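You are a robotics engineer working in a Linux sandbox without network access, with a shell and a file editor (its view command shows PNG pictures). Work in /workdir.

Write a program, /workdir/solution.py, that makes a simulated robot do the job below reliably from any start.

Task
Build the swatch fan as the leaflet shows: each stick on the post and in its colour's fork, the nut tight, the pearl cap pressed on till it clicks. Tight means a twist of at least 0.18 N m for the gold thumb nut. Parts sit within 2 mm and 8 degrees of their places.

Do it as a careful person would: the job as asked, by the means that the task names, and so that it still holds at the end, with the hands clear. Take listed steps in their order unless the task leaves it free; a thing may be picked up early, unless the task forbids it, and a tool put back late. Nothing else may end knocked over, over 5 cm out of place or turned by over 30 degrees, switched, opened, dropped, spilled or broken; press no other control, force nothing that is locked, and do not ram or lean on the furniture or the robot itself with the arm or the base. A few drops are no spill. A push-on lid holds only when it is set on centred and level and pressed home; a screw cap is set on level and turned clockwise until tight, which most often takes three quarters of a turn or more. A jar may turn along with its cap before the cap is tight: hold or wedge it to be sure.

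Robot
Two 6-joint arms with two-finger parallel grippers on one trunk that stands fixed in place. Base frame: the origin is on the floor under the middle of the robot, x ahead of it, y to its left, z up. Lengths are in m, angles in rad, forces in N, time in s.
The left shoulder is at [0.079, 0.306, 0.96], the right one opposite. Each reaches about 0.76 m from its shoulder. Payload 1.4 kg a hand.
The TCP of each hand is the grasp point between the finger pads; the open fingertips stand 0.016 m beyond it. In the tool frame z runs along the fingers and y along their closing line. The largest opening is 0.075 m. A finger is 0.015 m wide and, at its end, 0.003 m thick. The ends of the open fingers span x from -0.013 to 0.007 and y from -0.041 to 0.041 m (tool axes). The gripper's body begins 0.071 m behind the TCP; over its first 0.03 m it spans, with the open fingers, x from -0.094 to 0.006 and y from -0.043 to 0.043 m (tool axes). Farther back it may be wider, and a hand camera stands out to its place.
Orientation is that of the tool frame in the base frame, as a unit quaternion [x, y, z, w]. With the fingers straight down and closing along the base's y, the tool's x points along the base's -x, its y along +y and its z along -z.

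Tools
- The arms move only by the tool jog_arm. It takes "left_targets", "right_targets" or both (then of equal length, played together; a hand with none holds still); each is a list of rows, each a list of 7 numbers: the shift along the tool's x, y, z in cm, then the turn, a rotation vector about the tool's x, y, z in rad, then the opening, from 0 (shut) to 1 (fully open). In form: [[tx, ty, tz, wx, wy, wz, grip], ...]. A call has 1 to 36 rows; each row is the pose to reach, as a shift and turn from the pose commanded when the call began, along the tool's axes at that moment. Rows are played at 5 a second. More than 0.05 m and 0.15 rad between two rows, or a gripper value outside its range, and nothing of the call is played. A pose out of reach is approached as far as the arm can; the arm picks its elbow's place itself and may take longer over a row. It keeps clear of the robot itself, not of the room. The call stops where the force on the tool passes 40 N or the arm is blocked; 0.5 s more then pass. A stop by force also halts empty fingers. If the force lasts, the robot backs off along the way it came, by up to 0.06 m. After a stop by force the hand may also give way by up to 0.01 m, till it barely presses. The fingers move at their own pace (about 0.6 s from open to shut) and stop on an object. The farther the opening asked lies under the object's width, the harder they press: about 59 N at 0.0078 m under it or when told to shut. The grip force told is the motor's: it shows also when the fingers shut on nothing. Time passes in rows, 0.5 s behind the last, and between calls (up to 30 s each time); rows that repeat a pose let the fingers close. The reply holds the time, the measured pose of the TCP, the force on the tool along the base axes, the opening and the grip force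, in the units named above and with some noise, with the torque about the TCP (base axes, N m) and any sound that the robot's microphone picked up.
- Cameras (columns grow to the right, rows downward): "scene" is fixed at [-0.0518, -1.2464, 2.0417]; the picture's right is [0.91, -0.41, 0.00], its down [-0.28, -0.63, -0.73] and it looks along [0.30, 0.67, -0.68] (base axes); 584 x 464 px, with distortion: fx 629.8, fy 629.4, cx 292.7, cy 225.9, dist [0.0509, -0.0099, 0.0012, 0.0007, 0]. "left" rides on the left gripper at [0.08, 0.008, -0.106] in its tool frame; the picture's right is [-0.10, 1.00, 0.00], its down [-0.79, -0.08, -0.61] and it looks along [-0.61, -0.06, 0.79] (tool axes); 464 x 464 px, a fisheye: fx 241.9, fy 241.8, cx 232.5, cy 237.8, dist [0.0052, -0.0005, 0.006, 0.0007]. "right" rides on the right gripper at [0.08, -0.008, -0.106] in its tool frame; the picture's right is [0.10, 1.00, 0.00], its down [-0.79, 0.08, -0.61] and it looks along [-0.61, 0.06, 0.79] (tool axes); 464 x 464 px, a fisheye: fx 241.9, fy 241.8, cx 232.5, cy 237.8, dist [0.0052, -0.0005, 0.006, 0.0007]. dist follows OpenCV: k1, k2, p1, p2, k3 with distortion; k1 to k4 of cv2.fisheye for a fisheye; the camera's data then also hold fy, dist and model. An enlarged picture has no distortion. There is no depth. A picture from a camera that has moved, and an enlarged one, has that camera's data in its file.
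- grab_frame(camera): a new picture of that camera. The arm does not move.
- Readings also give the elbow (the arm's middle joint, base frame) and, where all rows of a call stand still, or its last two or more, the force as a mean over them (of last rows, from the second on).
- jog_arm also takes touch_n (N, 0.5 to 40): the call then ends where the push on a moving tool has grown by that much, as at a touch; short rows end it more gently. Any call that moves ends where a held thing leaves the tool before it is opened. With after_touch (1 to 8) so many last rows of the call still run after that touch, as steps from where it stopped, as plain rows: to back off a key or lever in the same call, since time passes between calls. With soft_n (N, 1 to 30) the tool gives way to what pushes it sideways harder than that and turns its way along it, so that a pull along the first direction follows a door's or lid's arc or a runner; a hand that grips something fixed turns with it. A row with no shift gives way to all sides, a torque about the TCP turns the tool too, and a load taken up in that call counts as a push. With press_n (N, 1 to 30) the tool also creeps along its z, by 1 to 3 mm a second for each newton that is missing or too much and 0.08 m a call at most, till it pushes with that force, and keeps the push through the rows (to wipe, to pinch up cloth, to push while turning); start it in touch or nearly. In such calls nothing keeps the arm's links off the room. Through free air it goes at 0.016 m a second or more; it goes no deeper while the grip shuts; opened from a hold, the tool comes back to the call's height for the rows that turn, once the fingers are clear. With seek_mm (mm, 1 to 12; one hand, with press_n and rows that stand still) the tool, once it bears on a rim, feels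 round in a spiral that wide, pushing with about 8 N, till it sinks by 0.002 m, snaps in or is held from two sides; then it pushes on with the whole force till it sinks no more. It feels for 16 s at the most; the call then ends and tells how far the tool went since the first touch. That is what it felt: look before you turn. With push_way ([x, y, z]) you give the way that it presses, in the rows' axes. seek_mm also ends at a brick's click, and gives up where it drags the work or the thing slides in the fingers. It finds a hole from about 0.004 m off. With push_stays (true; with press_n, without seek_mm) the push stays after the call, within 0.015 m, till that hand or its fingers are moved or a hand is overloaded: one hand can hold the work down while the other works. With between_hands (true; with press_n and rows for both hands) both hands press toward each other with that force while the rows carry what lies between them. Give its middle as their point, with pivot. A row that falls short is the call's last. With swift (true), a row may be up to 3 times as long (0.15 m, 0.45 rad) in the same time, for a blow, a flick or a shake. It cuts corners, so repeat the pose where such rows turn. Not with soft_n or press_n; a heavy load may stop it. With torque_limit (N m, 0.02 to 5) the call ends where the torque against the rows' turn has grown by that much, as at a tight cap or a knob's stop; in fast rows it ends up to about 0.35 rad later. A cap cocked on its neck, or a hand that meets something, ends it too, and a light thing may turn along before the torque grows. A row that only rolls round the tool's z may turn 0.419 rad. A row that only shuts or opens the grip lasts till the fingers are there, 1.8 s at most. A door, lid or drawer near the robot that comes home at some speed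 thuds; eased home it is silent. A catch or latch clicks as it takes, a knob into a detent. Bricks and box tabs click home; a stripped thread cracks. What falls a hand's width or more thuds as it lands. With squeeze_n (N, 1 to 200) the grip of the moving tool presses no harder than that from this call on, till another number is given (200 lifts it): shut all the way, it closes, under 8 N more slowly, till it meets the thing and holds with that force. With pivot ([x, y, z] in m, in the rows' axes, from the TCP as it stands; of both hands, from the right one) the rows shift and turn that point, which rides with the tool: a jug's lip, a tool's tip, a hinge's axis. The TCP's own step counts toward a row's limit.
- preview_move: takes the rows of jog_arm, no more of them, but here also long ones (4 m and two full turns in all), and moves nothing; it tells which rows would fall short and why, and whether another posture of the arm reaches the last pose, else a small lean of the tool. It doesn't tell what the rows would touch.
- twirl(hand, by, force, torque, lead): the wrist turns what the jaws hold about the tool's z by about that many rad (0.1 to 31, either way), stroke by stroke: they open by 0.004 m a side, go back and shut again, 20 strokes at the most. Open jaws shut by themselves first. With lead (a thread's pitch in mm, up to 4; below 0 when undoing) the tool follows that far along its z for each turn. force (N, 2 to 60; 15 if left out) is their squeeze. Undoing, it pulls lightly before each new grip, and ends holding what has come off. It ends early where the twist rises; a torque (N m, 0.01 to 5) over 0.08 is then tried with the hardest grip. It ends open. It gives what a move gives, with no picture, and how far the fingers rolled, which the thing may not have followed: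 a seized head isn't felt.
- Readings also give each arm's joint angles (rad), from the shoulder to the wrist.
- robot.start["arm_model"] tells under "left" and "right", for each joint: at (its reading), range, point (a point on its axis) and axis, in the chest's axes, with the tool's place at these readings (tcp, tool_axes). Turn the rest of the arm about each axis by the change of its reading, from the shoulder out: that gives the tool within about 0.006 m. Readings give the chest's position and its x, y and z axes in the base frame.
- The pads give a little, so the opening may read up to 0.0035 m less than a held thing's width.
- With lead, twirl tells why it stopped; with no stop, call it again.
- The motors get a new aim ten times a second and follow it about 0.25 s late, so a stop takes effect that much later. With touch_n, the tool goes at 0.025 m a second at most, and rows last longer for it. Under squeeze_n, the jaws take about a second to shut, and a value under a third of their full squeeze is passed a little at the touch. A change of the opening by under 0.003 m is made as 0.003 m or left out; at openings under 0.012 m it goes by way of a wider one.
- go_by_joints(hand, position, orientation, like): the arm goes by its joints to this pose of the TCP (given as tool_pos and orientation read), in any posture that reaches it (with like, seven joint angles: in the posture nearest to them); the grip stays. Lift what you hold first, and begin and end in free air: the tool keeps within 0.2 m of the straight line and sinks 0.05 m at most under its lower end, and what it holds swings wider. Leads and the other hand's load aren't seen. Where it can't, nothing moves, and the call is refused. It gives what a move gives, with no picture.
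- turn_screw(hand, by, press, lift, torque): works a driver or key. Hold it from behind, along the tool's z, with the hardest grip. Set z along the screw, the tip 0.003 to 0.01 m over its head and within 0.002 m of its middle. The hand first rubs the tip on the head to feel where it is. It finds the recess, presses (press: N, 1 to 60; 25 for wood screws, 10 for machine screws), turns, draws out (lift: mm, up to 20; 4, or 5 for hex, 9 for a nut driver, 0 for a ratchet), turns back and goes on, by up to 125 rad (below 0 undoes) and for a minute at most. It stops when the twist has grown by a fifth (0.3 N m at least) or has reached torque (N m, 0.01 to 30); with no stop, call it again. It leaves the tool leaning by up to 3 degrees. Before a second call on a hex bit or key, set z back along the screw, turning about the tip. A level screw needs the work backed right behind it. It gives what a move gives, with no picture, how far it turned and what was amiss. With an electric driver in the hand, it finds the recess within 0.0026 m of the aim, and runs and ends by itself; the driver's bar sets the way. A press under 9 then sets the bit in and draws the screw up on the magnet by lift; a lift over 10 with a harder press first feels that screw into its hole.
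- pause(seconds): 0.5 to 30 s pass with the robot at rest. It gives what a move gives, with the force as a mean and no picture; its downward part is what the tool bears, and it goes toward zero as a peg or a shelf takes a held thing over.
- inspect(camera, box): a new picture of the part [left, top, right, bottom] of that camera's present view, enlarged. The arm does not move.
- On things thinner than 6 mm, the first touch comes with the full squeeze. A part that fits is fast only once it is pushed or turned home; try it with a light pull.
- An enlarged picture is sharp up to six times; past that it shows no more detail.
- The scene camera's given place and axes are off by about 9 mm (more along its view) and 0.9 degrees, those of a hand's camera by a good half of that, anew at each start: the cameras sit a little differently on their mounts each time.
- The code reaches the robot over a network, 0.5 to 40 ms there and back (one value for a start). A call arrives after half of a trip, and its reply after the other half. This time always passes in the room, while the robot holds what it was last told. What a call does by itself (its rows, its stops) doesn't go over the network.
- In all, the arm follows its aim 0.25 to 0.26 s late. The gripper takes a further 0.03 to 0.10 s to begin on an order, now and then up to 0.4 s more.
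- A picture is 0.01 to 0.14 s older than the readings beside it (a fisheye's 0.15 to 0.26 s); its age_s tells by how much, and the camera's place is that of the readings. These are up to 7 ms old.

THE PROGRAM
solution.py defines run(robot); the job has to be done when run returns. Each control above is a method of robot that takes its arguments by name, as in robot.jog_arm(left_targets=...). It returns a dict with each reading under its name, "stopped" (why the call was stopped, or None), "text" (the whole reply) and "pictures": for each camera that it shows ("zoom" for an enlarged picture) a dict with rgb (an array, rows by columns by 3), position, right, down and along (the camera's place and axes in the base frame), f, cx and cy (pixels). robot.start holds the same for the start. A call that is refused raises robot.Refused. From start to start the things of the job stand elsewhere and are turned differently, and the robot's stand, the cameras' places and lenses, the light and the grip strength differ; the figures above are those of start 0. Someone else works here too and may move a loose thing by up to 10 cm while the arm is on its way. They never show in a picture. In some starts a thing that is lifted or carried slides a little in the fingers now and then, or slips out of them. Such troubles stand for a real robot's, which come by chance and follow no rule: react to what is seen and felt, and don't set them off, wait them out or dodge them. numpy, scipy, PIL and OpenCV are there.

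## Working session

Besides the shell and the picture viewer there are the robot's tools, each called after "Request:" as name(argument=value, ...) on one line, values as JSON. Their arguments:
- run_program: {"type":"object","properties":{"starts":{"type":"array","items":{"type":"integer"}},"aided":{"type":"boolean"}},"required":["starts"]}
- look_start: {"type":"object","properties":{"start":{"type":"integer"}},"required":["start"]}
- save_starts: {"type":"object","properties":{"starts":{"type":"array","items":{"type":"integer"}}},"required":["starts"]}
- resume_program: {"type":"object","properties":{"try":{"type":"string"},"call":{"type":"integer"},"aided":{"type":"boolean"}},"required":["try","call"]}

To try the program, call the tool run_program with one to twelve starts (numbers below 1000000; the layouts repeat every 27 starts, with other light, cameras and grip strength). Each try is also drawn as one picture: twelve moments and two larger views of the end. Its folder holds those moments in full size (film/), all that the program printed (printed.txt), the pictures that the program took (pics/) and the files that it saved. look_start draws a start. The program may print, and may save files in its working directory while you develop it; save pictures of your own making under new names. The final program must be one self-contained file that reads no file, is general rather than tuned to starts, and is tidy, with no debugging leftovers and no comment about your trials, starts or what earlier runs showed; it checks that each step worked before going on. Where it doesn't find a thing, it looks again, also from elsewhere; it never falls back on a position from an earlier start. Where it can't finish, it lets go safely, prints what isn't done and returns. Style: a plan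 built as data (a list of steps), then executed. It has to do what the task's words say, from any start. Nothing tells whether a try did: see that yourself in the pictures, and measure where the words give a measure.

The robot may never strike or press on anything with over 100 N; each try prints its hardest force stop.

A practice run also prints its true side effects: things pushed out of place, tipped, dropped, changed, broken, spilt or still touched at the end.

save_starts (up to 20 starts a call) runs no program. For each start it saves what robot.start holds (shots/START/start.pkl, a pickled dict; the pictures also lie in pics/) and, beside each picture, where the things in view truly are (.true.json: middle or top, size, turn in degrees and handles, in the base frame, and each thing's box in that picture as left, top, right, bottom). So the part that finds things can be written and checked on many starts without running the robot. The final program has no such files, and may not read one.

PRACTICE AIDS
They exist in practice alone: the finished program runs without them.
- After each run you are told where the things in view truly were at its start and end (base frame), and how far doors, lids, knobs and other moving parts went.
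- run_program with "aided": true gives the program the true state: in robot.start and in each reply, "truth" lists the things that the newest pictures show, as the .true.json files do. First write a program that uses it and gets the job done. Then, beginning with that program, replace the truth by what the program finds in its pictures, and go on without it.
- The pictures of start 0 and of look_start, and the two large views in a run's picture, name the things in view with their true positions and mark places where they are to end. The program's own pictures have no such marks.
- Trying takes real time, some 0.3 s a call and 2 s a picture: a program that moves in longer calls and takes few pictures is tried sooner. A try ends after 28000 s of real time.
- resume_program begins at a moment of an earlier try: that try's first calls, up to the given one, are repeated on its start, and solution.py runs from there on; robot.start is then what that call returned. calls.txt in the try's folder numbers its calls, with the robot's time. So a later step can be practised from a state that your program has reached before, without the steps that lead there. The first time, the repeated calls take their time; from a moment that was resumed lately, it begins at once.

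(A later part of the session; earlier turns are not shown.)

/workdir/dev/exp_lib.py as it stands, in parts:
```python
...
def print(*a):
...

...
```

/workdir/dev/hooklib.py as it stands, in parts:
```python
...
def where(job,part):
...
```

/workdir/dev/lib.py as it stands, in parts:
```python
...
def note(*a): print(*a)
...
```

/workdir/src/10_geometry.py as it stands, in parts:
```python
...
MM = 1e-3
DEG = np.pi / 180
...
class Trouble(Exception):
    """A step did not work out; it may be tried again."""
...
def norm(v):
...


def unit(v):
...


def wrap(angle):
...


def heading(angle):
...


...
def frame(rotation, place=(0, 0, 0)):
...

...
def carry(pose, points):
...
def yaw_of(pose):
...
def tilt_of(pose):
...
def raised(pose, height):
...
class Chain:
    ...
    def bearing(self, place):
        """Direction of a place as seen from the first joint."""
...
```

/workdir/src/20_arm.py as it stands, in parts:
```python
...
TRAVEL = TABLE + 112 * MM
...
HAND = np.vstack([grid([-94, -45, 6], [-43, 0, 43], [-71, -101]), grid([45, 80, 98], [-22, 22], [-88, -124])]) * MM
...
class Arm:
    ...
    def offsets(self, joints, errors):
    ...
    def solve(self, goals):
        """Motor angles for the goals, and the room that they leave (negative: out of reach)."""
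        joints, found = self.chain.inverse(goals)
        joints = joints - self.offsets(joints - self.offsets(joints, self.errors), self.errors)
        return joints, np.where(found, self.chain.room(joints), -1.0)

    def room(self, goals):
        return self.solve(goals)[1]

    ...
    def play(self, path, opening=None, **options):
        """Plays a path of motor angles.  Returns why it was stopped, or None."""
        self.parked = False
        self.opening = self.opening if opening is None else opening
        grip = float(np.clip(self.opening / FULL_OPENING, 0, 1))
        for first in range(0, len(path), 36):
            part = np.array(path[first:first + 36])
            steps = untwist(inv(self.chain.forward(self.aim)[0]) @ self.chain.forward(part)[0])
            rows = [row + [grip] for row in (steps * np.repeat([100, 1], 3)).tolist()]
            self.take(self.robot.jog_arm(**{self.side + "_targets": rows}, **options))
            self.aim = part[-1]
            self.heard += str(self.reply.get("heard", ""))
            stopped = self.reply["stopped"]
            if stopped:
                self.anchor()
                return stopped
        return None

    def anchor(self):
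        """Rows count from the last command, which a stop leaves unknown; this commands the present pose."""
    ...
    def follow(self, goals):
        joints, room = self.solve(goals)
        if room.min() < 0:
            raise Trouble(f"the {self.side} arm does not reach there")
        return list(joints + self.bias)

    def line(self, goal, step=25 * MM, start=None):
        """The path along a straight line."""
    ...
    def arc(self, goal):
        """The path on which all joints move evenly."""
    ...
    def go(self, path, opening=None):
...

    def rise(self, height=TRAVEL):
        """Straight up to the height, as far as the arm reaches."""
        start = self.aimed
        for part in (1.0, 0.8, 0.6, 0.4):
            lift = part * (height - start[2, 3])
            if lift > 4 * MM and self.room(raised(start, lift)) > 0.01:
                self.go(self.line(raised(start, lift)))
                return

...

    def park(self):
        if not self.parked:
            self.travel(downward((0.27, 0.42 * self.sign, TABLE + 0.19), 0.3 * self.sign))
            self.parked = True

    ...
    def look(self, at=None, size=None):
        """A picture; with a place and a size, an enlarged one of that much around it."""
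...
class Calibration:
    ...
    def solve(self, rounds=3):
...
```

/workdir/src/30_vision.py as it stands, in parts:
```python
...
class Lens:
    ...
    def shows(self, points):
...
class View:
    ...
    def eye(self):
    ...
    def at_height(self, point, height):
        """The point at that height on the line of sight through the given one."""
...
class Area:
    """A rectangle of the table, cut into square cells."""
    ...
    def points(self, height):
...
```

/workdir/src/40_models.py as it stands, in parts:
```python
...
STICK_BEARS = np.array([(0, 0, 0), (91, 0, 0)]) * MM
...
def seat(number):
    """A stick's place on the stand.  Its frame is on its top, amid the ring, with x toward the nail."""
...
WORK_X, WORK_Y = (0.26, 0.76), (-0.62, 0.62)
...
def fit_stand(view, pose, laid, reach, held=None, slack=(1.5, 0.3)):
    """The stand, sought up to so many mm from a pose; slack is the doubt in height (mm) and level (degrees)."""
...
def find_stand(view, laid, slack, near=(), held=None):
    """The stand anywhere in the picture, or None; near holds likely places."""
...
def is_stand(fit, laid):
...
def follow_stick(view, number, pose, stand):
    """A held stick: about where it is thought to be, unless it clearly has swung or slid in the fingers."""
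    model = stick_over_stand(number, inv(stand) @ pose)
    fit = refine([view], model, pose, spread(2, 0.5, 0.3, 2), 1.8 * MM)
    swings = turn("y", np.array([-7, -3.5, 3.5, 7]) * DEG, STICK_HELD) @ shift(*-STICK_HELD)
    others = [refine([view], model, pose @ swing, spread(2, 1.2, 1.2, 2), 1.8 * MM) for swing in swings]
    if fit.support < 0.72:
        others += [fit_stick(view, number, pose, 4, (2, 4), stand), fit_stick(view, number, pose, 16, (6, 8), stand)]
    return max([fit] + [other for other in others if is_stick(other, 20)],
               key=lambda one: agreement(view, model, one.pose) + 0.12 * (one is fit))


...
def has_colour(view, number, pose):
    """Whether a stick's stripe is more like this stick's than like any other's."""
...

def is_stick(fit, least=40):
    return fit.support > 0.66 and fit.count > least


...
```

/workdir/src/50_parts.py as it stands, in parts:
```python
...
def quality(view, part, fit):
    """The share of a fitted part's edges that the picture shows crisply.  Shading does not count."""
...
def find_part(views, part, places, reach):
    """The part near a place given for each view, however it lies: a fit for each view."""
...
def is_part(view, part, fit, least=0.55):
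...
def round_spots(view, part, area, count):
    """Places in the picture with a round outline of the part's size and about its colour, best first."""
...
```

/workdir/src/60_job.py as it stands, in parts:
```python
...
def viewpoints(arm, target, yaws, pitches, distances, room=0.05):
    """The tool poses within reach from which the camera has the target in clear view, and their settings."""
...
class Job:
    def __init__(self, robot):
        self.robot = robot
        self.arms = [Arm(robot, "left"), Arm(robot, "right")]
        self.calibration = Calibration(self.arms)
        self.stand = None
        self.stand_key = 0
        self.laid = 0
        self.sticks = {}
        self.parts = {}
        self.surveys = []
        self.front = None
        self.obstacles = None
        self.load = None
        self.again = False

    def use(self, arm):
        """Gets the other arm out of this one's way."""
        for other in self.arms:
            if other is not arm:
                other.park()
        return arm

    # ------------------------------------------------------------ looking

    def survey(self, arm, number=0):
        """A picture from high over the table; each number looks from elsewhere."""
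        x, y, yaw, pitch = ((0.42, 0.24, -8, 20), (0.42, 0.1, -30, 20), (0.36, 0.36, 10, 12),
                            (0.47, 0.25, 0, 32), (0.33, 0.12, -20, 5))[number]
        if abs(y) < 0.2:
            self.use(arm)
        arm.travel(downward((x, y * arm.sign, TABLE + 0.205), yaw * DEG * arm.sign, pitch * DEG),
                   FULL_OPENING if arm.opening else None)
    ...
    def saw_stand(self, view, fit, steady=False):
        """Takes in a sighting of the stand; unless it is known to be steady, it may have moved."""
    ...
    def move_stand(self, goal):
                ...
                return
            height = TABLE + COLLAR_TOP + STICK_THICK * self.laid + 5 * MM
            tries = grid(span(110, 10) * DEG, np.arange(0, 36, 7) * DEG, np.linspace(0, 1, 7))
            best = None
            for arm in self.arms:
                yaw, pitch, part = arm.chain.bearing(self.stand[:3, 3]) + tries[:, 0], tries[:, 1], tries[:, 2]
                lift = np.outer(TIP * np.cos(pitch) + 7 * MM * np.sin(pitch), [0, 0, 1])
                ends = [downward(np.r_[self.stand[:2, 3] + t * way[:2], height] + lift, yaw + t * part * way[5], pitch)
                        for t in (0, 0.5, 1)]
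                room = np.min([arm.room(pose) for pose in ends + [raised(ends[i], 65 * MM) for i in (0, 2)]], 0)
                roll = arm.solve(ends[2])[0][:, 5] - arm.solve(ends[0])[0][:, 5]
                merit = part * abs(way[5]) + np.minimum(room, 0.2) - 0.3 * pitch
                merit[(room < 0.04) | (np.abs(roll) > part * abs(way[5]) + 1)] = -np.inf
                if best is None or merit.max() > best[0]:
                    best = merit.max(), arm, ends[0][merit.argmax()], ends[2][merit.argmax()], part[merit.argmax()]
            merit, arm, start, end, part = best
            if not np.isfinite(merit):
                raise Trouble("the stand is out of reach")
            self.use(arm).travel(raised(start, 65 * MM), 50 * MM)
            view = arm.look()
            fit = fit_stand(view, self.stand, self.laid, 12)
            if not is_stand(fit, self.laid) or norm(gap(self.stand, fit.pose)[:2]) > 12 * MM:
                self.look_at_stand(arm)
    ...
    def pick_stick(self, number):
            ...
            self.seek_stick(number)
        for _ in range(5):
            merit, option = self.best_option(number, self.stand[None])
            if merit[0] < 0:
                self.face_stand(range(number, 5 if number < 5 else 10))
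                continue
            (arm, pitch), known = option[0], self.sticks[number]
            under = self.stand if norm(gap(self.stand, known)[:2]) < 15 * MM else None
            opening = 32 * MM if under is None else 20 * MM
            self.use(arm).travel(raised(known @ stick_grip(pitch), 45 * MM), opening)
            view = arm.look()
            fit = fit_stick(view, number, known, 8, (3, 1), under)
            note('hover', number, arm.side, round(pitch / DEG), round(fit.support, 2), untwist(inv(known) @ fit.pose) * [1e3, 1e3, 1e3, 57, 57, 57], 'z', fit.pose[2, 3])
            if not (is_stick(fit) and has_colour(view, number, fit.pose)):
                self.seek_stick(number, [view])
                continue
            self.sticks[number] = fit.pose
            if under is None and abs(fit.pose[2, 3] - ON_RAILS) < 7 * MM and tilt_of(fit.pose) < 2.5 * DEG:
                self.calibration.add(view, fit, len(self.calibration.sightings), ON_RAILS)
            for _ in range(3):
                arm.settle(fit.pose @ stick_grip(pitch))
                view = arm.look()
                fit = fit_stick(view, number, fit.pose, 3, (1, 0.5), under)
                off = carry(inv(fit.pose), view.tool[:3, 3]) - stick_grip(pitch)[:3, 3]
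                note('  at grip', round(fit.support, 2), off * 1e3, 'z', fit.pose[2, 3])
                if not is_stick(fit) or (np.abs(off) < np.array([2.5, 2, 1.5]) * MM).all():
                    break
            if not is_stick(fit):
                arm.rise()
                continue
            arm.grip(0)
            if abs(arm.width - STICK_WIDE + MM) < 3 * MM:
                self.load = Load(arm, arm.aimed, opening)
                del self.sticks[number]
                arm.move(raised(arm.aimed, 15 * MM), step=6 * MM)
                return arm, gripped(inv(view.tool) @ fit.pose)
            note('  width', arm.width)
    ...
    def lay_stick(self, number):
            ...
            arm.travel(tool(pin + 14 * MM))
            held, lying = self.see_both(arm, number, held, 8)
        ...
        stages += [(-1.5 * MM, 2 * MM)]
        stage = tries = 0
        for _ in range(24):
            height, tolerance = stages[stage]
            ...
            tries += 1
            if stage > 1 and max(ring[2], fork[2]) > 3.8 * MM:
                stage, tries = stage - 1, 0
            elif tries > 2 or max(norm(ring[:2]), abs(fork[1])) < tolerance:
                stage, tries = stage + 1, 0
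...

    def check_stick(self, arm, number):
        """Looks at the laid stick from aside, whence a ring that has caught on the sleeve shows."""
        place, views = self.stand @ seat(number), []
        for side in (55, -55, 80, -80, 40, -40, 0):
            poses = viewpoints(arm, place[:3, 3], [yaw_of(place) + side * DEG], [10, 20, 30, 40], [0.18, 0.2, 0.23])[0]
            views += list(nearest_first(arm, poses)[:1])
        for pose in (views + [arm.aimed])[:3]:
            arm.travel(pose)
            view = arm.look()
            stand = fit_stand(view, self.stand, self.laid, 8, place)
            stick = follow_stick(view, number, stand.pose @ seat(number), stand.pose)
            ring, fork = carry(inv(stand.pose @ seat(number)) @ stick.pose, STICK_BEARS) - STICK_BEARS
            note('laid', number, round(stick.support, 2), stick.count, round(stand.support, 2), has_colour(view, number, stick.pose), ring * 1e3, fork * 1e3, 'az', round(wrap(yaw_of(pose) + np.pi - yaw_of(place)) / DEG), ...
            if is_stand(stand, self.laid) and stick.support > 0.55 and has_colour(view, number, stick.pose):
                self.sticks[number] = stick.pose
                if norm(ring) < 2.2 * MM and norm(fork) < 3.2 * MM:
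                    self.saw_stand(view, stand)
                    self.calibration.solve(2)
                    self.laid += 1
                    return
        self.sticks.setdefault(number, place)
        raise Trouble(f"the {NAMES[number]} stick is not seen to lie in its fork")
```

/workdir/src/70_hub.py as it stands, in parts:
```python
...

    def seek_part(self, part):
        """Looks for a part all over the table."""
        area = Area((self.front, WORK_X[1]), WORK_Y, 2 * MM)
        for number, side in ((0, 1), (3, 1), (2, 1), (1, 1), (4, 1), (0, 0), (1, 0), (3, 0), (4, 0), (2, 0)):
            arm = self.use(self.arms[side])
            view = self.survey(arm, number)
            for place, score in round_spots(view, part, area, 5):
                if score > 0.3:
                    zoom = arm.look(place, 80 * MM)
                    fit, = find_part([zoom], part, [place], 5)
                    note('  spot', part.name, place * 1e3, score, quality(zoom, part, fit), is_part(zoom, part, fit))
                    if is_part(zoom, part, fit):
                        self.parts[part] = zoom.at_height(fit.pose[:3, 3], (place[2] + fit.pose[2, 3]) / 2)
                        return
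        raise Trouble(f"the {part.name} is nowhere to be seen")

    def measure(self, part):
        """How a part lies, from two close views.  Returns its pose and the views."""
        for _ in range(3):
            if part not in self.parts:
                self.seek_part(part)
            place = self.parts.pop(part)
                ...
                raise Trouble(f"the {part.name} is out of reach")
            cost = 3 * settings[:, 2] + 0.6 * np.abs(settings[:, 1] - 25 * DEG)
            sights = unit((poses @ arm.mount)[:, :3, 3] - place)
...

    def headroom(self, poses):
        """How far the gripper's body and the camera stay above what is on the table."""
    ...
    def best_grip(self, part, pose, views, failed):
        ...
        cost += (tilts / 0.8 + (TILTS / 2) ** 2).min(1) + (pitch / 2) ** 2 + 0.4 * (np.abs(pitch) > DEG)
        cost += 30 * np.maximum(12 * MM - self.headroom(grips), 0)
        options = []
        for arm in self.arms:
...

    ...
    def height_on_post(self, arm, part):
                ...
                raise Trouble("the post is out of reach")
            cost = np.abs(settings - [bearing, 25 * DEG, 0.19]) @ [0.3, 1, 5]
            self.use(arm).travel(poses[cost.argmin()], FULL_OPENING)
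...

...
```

View /workdir/m.png

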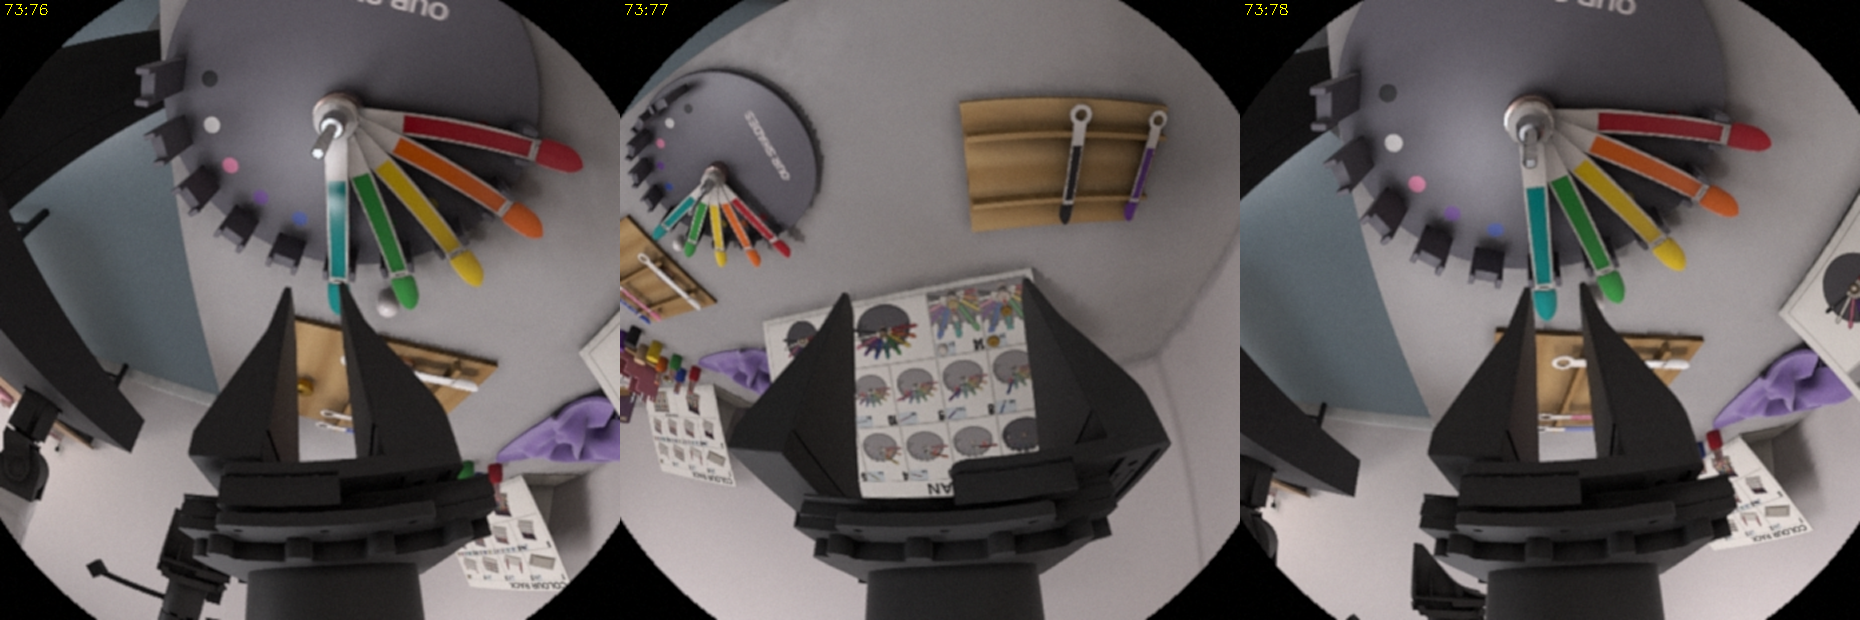

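```bash
cd /workdir; python - <<'E'
import glob,re,pickle,numpy as np
T={'hub cover':'hub cover','thumb nut':'gold thumb nut','pearl cap':'pearl cap'}
res={}
for d in sorted(glob.glob('runs/02[2-5]_*')):
    t=open(d+'/out.txt').read()
    ms=re.findall(r'\[(\d+)/\d+\]   spot (\w+ \w+) \[(.*?)\] (\S+) (\S+) (\w+)',t)
    if not ms: continue
    L=pickle.load(open(d+'/log.pkl','rb'))
    for c,n,p,s,q,ok in ms:
        p=np.array(p.split(),float); tr=[x for x in L[int(c)][2].get('truth',[]) if x['name']==T[n]]
        true=bool(tr) and np.linalg.norm(np.array(tr[0]['centre'][:2])*1e3-p[:2])<22
        res.setdefault((n,true),[]).append((float(q),float(s),ok[0]))
for k,v in res.items(): print(k,len(v),sorted(v,reverse=not k[1])[:9])
E
cat /tmp/r1.txt
```

```text
('hub cover', np.True_) 22 [(0.6668, 0.8839, 'T'), (0.6807, 0.8154, 'T'), (0.7296, 0.9564, 'T'), (0.7366, 0.8673, 'T'), (0.742, 0.9492, 'T'), (0.7499, 0.9762, 'T'), (0.7738, 0.8973, 'T'), (0.7994, 0.9112, 'T'), (0.8037, 0.8748, 'T')]
('thumb nut', np.True_) 15 [(0.7338, 0.9422, 'T'), (0.7681, 0.8758, 'T'), (0.7752, 0.9741, 'T'), (0.7912, 0.9911, 'T'), (0.8115, 0.9563, 'T'), (0.8207, 0.9384, 'T'), (0.8249, 0.8585, 'T'), (0.8377, 0.9788, 'T'), (0.8454, 0.9774, 'T')]
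('pearl cap', np.True_) 18 [(0.5871, 0.9565, 'T'), (0.675, 0.9969, 'T'), (0.7276, 0.8548, 'T'), (0.8081, 0.9889, 'T'), (0.8443, 0.998, 'T'), (0.8513, 0.9937, 'T'), (0.875, 0.9594, 'T'), (0.878, 0.9737, 'T'), (0.9242, 0.9938, 'T')]
('hub cover', np.False_) 29 [(0.9615, 0.7747, 'T'), (0.5865, 0.4176, 'T'), (0.5814, 0.4141, 'T'), (0.5614, 0.4352, 'T'), (0.5399, 0.4978, 'F'), (0.5341, 0.404, 'F'), (0.5335, 0.4147, 'F'), (0.5208, 0.4405, 'F'), (0.5147, 0.5083, 'F')]
('pearl cap', np.False_) 2 [(1.0, 0.9983, 'T'), (0.539, 0.9752, 'F')]
```

```bash
cd /workdir; python - <<'E'
from tools.ed import sub
sub('20_arm.py',[
('''        joints = joints - self.offsets(joints - self.offsets(joints, self.errors), self.errors)
        return joints, np.where(found, self.chain.room(joints), -1.0)
''','''        joints = joints - self.offsets(joints - self.offsets(joints, self.errors), self.errors)
        trunk = np.interp(goals[..., 2, 3] - self.chain.points[0, 2], [-0.16, 0.01], [0.122, 0.078])
        clear = carry(goals, HAND)[..., 0].min(-1) - self.chain.points[0, 0] - trunk
        return joints, np.where(found, np.minimum(self.chain.room(joints), 10 * clear), -1.0)
'''),
('''"""Motor angles for the goals, and the room that they leave (negative: out of reach)."""''',
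 '''"""Motor angles for the goals, and the room left to the joints and the trunk (negative: out of reach)."""'''),
('''            stopped = self.reply["stopped"]
''','''            stopped = self.reply["stopped"] or ("out of reach" if "out of reach" in self.reply["text"] else None)
'''),
("if room.min() < 0:","if room.min() < -0.08:"),
(('    def rise(self, height=TRAVEL):','    def park(self):'),'''    def above(self, pose):
        """The pose at travelling height, drawn in or pushed out as far as the arm's reach calls for."""
        ways = np.outer([0, -8, 8, -16, 16, -25, 25, -40, -60], MM * heading(self.chain.bearing(pose[:3, 3])))
        poses = frame(np.eye(3), ways) @ raised(pose, max(TRAVEL - pose[2, 3], 0))
        return poses[np.argmax(self.room(poses) > 0.01)]

    def rise(self):
        """Up to travelling height, straight for as long as the arm can."""
        start = self.aimed
        if start[2, 3] < TRAVEL - 4 * MM:
            tops = frame(np.eye(3), np.outer(np.linspace(1, 0, 11), (0, 0, TRAVEL - start[2, 3]))) @ start
            top = tops[np.argmax(self.room(tops) > 0)]
            self.go(self.line(top) + self.line(self.above(top), start=top))

    def travel(self, goal, opening=None):
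        """Up, over everything on the table, and down to the goal."""
        self.rise()
        if self.adrift:
            self.anchor()
        over = self.above(goal)
        path = self.arc(over) + self.line(goal, start=over)
        self.go(path + path[-1:], opening)

'''),
])
sub('40_models.py',[
('''def is_stick(fit, least=40):
    return fit.support > 0.66 and fit.count > least
''','''def is_stick(fit, support=0.66, count=40):
    return fit.support > support and fit.count > count
'''),
("is_stick(other, 20)","is_stick(other, count=20)"),
])
sub('60_job.py',[
('''        self.again = False
''','''        self.again = False
        self.dice = np.random.default_rng(0)
'''),
('''    # ------------------------------------------------------------ looking
''','''    def whims(self, count):
        """Small costs by chance, with which a step that has failed is done in another way."""
        return 0.3 * self.again * self.dice.random(count)

    # ------------------------------------------------------------ looking
'''),
('''                        for t in (0, 0.5, 1)]
                room = np.min([arm.room(pose) for pose in ends + [raised(ends[i], 65 * MM) for i in (0, 2)]], 0)
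                roll = arm.solve(ends[2])[0][:, 5] - arm.solve(ends[0])[0][:, 5]
                merit = part * abs(way[5]) + np.minimum(room, 0.2) - 0.3 * pitch
''','''                        for t in np.linspace(0, 1, 5)]
                room = np.min([arm.room(pose) for pose in ends[::2] + [raised(pose, 60 * MM) for pose in ends]], 0)
                roll = arm.solve(ends[-1])[0][:, 5] - arm.solve(ends[0])[0][:, 5]
                merit = part * abs(way[5]) + np.minimum(room, 0.2) - 0.3 * pitch - self.whims(len(tries))
'''),
("ends[2][merit.argmax()], part","ends[-1][merit.argmax()], part"),
('''            opening = 32 * MM if under is None else 20 * MM
''','''            opening, least = (32 * MM, 0.66) if under is None else (20 * MM, 0.5)
'''),
("if not (is_stick(fit) and has_colour(view, number, fit.pose)):\n                self.seek","if not (is_stick(fit, least) and has_colour(view, number, fit.pose)):\n                self.seek"),
("if not is_stick(fit) or (np.abs(off)","if not is_stick(fit, least) or (np.abs(off)"),
("            if not is_stick(fit):\n                arm.rise()","            if not is_stick(fit, least):\n                arm.rise()"),
("        stage = tries = 0\n","        stage = tries = setbacks = 0\n"),
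('''max(ring[2], fork[2]) > 3.8 * MM:
                stage, tries = stage - 1, 0
''','''max(ring[2], fork[2]) > (3 + 0.3 * setbacks) * MM:
                stage, tries, setbacks = stage - 1, 0, setbacks + 1
'''),
(('    def check_stick(self','        self.sticks.setdefault(number, place)'),'''    def check_stick(self, arm, number):
        """Looks at the laid stick from aside, whence a ring that has caught on the sleeve shows."""
        place, views = self.stand @ seat(number), []
        for side in (55, -55, 80, -80, 40, -40, 0):
            yaw = yaw_of(place) + side * DEG
            views += list(viewpoints(arm, place[:3, 3], [yaw], [30, 20, 40, 10], [0.18, 0.2, 0.23])[0][:1])
        for pose in (views + [arm.aimed])[:4]:
            arm.travel(pose)
            view = arm.look()
            stand = fit_stand(view, self.stand, self.laid, 8, place)
            if not is_stand(stand, self.laid):
                stand = find_stand(view, self.laid, (1.5, 0.3), [self.stand[:2, 3]], place)
            if not stand:
                continue
            self.stand, place = stand.pose, stand.pose @ seat(number)
            stick = follow_stick(view, number, place, stand.pose)
            off = carry(stick.pose, STICK_BEARS) - carry(place, STICK_BEARS)
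            ring, fork = norm(np.cross(off, unit(view.eye - carry(place, STICK_BEARS))))
            note('laid', number, round(stick.support, 2), stick.count, round(stand.support, 2), has_colour(view, number, stick.pose), ring * 1e3, fork * 1e3, norm(off) * 1e3, 'az', round(wrap(yaw_of(pose) + np.pi - yaw_of(place)) / DEG), 180 - round(tilt_of(pose) / DEG), 't', arm.reply['time'])
            if stick.support > 0.5 and has_colour(view, number, stick.pose):
                self.sticks[number] = stick.pose
                if ring < 1.6 * MM and fork < 2.6 * MM and norm(off).max() < 8 * MM:
                    self.saw_stand(view, stand)
                    self.calibration.solve(2)
                    self.laid += 1
                    return
'''),
])
sub('70_hub.py',[
(('    def seek_part(self, part):','    def measure(self'),'''    def seek_part(self, part):
        """Looks for a part all over the table.  What only may be the part is kept for the end."""
        area, found = Area((self.front, WORK_X[1]), WORK_Y, 2 * MM), []
        for number, side in ((0, 1), (2, 1), (4, 1), (3, 1), (1, 1), (0, 0), (2, 0), (4, 0), (3, 0), (1, 0)):
            arm = self.use(self.arms[side])
            for place, score in round_spots(self.survey(arm, number), part, area, 5):
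                if score > 0.3 and min(norm(place[:2] - each.chain.points[0, :2]) for each in self.arms) < 0.64:
                    zoom = arm.look(place, 80 * MM)
                    fit, = find_part([zoom], part, [place], 5)
                    note('  spot', part.name, place * 1e3, score, quality(zoom, part, fit), is_part(zoom, part, fit))
                    if is_part(zoom, part, fit):
                        place = zoom.at_height(fit.pose[:3, 3], (place[2] + fit.pose[2, 3]) / 2)
                        found.append((score + quality(zoom, part, fit), place))
                        if found[-1][0] > 1.3:
                            self.parts[part] = place
                            return
        if not found:
            raise Trouble(f"the {part.name} is nowhere to be seen")
        self.parts[part] = max(found, key=lambda pair: pair[0])[1]

'''),
("cost = 3 * settings[:, 2] + 0.6 * np.abs(settings[:, 1] - 25 * DEG)","cost = 3 * settings[:, 2] + 0.6 * np.abs(settings[:, 1] - 25 * DEG) + self.whims(len(poses))"),
("cost += 30 * np.maximum(12 * MM - self.headroom(grips), 0)\n","cost += 30 * np.maximum(12 * MM - self.headroom(grips), 0) + self.whims(len(grips))\n"),
("cost = np.abs(settings - [bearing, 25 * DEG, 0.19]) @ [0.3, 1, 5]","cost = np.abs(settings - [bearing, 25 * DEG, 0.19]) @ [0.3, 1, 5] + self.whims(len(poses))"),
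])
sub('80_plan.py',[("tries=4","tries=5")])
E
tools/build.sh; cat dev/smoke2.py; cat /tmp/r1.txt; cat dev/resume.txt
```

```text
2219 solution.py
from lib import *
import lib,traceback
src=open('smoke.py').read().split("R=Lenient")[0]; exec(src)
run=sys.argv[1]
for f in sorted(glob.glob(f'/workdir/runs/{run}/snap_*.pkl'))[3:]:
    job,done,start,base,_=lib._Un(open(f,'rb')).load(); R=Lenient(run); R.i=base; job.robot=R
    for a in job.arms: a.robot=R
    steps=plan(job); k=[s[0] for s in steps].index(done)+1
    if k>=len(steps): break
    def nt(*a):
        if a[0] in('laid','  on post'): print('   ',R.i,*a)
    lib.note=nt
    for again in (False,True)[:1+(k>15)]:
        job.again=again; R.i=base
        try: steps[k][1](*steps[k][2:]); print(steps[k][0],'ok')
        except (Done,Trouble) as e: print(steps[k][0],repr(e))
        except Exception: traceback.print_exc()
/workdir/runs/014_start6/snap_0336_0.00.pkl
```

```bash
cd /workdir/dev; export OMP_NUM_THREADS=1 OPENBLAS_NUM_THREADS=1; pkill -f rec.py; sed -i 's/R.i=base; job.robot=R/R.i=base; job.robot=R; job.dice=np.random.default_rng(0)/' smoke2.py; cat smoke.py | head -30; (time timeout 500 python smoke2.py 025_start56) 2>&1 | cut -c1-200 | tail -60
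```

```text
"""smoke.py RUN: runs the present code on a recorded run's pictures, leniently, to flush out coding errors."""
from lib import *
import lib,traceback
class Lenient(Replay):
    def __getattr__(s,name):
        def call(**kw):
            pic=name in('grab_frame','inspect')
            if pic:
                j=next((k for k in range(s.i+1,len(s.log)) if s.log[k][0]==name and s.log[k][1]['camera']==kw['camera']),None)
                if j is None: raise Done('end')
                s.i=j; return s.log[j][2]
            if s.i+1<len(s.log) and s.log[s.i+1][0] not in('grab_frame','inspect'): s.i+=1
            j=s.i
            while s.log[j][0] in('grab_frame','inspect') or 'refused' in s.log[j][2]: j-=1
            return s.log[j][2]
        return call
R=Lenient(sys.argv[1]); n=[0]
def nt(*a):
    if a[0]=='DONE': print(R.i,a[1])
    elif a[0] in('TROUBLE','laid','  on post'):
        print(R.i,*a); n[0]+=a[0]=='TROUBLE'
        if n[0]>6: raise Done('troubles')
lib.note=nt
try: lib.run(R)
except Done as e: print('done',e)
lay the orange stick Trouble('the orange stick is not seen in the hand')
lay the yellow stick Trouble('the yellow stick is not seen in the hand')
lay the green stick Done('end')
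lay the teal stick Trouble('the teal stick is not seen in the hand')
turn the stand ok
lay the blue stick Trouble('the blue stick is not seen in the hand')
lay the purple stick Trouble('the purple stick is not seen in the hand')
lay the pink stick Trouble('the pink stick is not seen in the hand')
lay the white stick Trouble('the white stick is not seen in the hand')
    380 laid 9 0.93 71 0.85 True 0.9296599955644117 1.152827027174575 [0.944 1.155] az 55 30 t 648.3
lay the black stick ok
look over the table ok
    422   on post hub cover 0.7607162442459279 height 43.507185744824596 [ 0.159 -0.253 43.575] 0.889677025661764
put on the hub cover ok
    392   on post hub cover 0.0 height 44.00000000000004 [ 0.  0. 44.] 0.0
put on the hub cover Done('end')
    457   on post thumb nut 0.8856016565179938 height 56.655229712317464 [-0.129  0.229 56.584] 0.046081711387186294
put on the thumb nut ok
    425   on post thumb nut 0.0 height 52.0 [ 0.  0. 52.] 0.0
put on the thumb nut Done('end')
    460   on post thumb nut 0.7948412360088448 height 56.61034376326863 [-0.102  0.353 56.416] 0.038895400604343836
    528   on post thumb nut 0.7841448037101942 height 51.977171706385114 [-0.026  0.846 51.264] 0.2970256913467874
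tighten the thumb nut ok
    460   on post thumb nut 0.7969673531632544 height 56.61284701707354 [-0.105  0.351 56.423] 0.04145138477094856
    528   on post thumb nut 0.782408193612956 height 51.971404362337665 [-0.022  0.845 51.255] 0.30858571491680614
tighten the thumb nut ok
    568   on post pearl cap 0.9791666666666666 height 67.4441925998358 [-0.848 -0.452 68.524] 0.03875041175952641
press on the pearl cap ok
    531   on post pearl cap 0.0 height 66.99999999999994 [ 0.  0. 67.] 0.0
press on the pearl cap Done('end')

real	1m37.289s
user	1m35.339s
sys	0m1.650s
```

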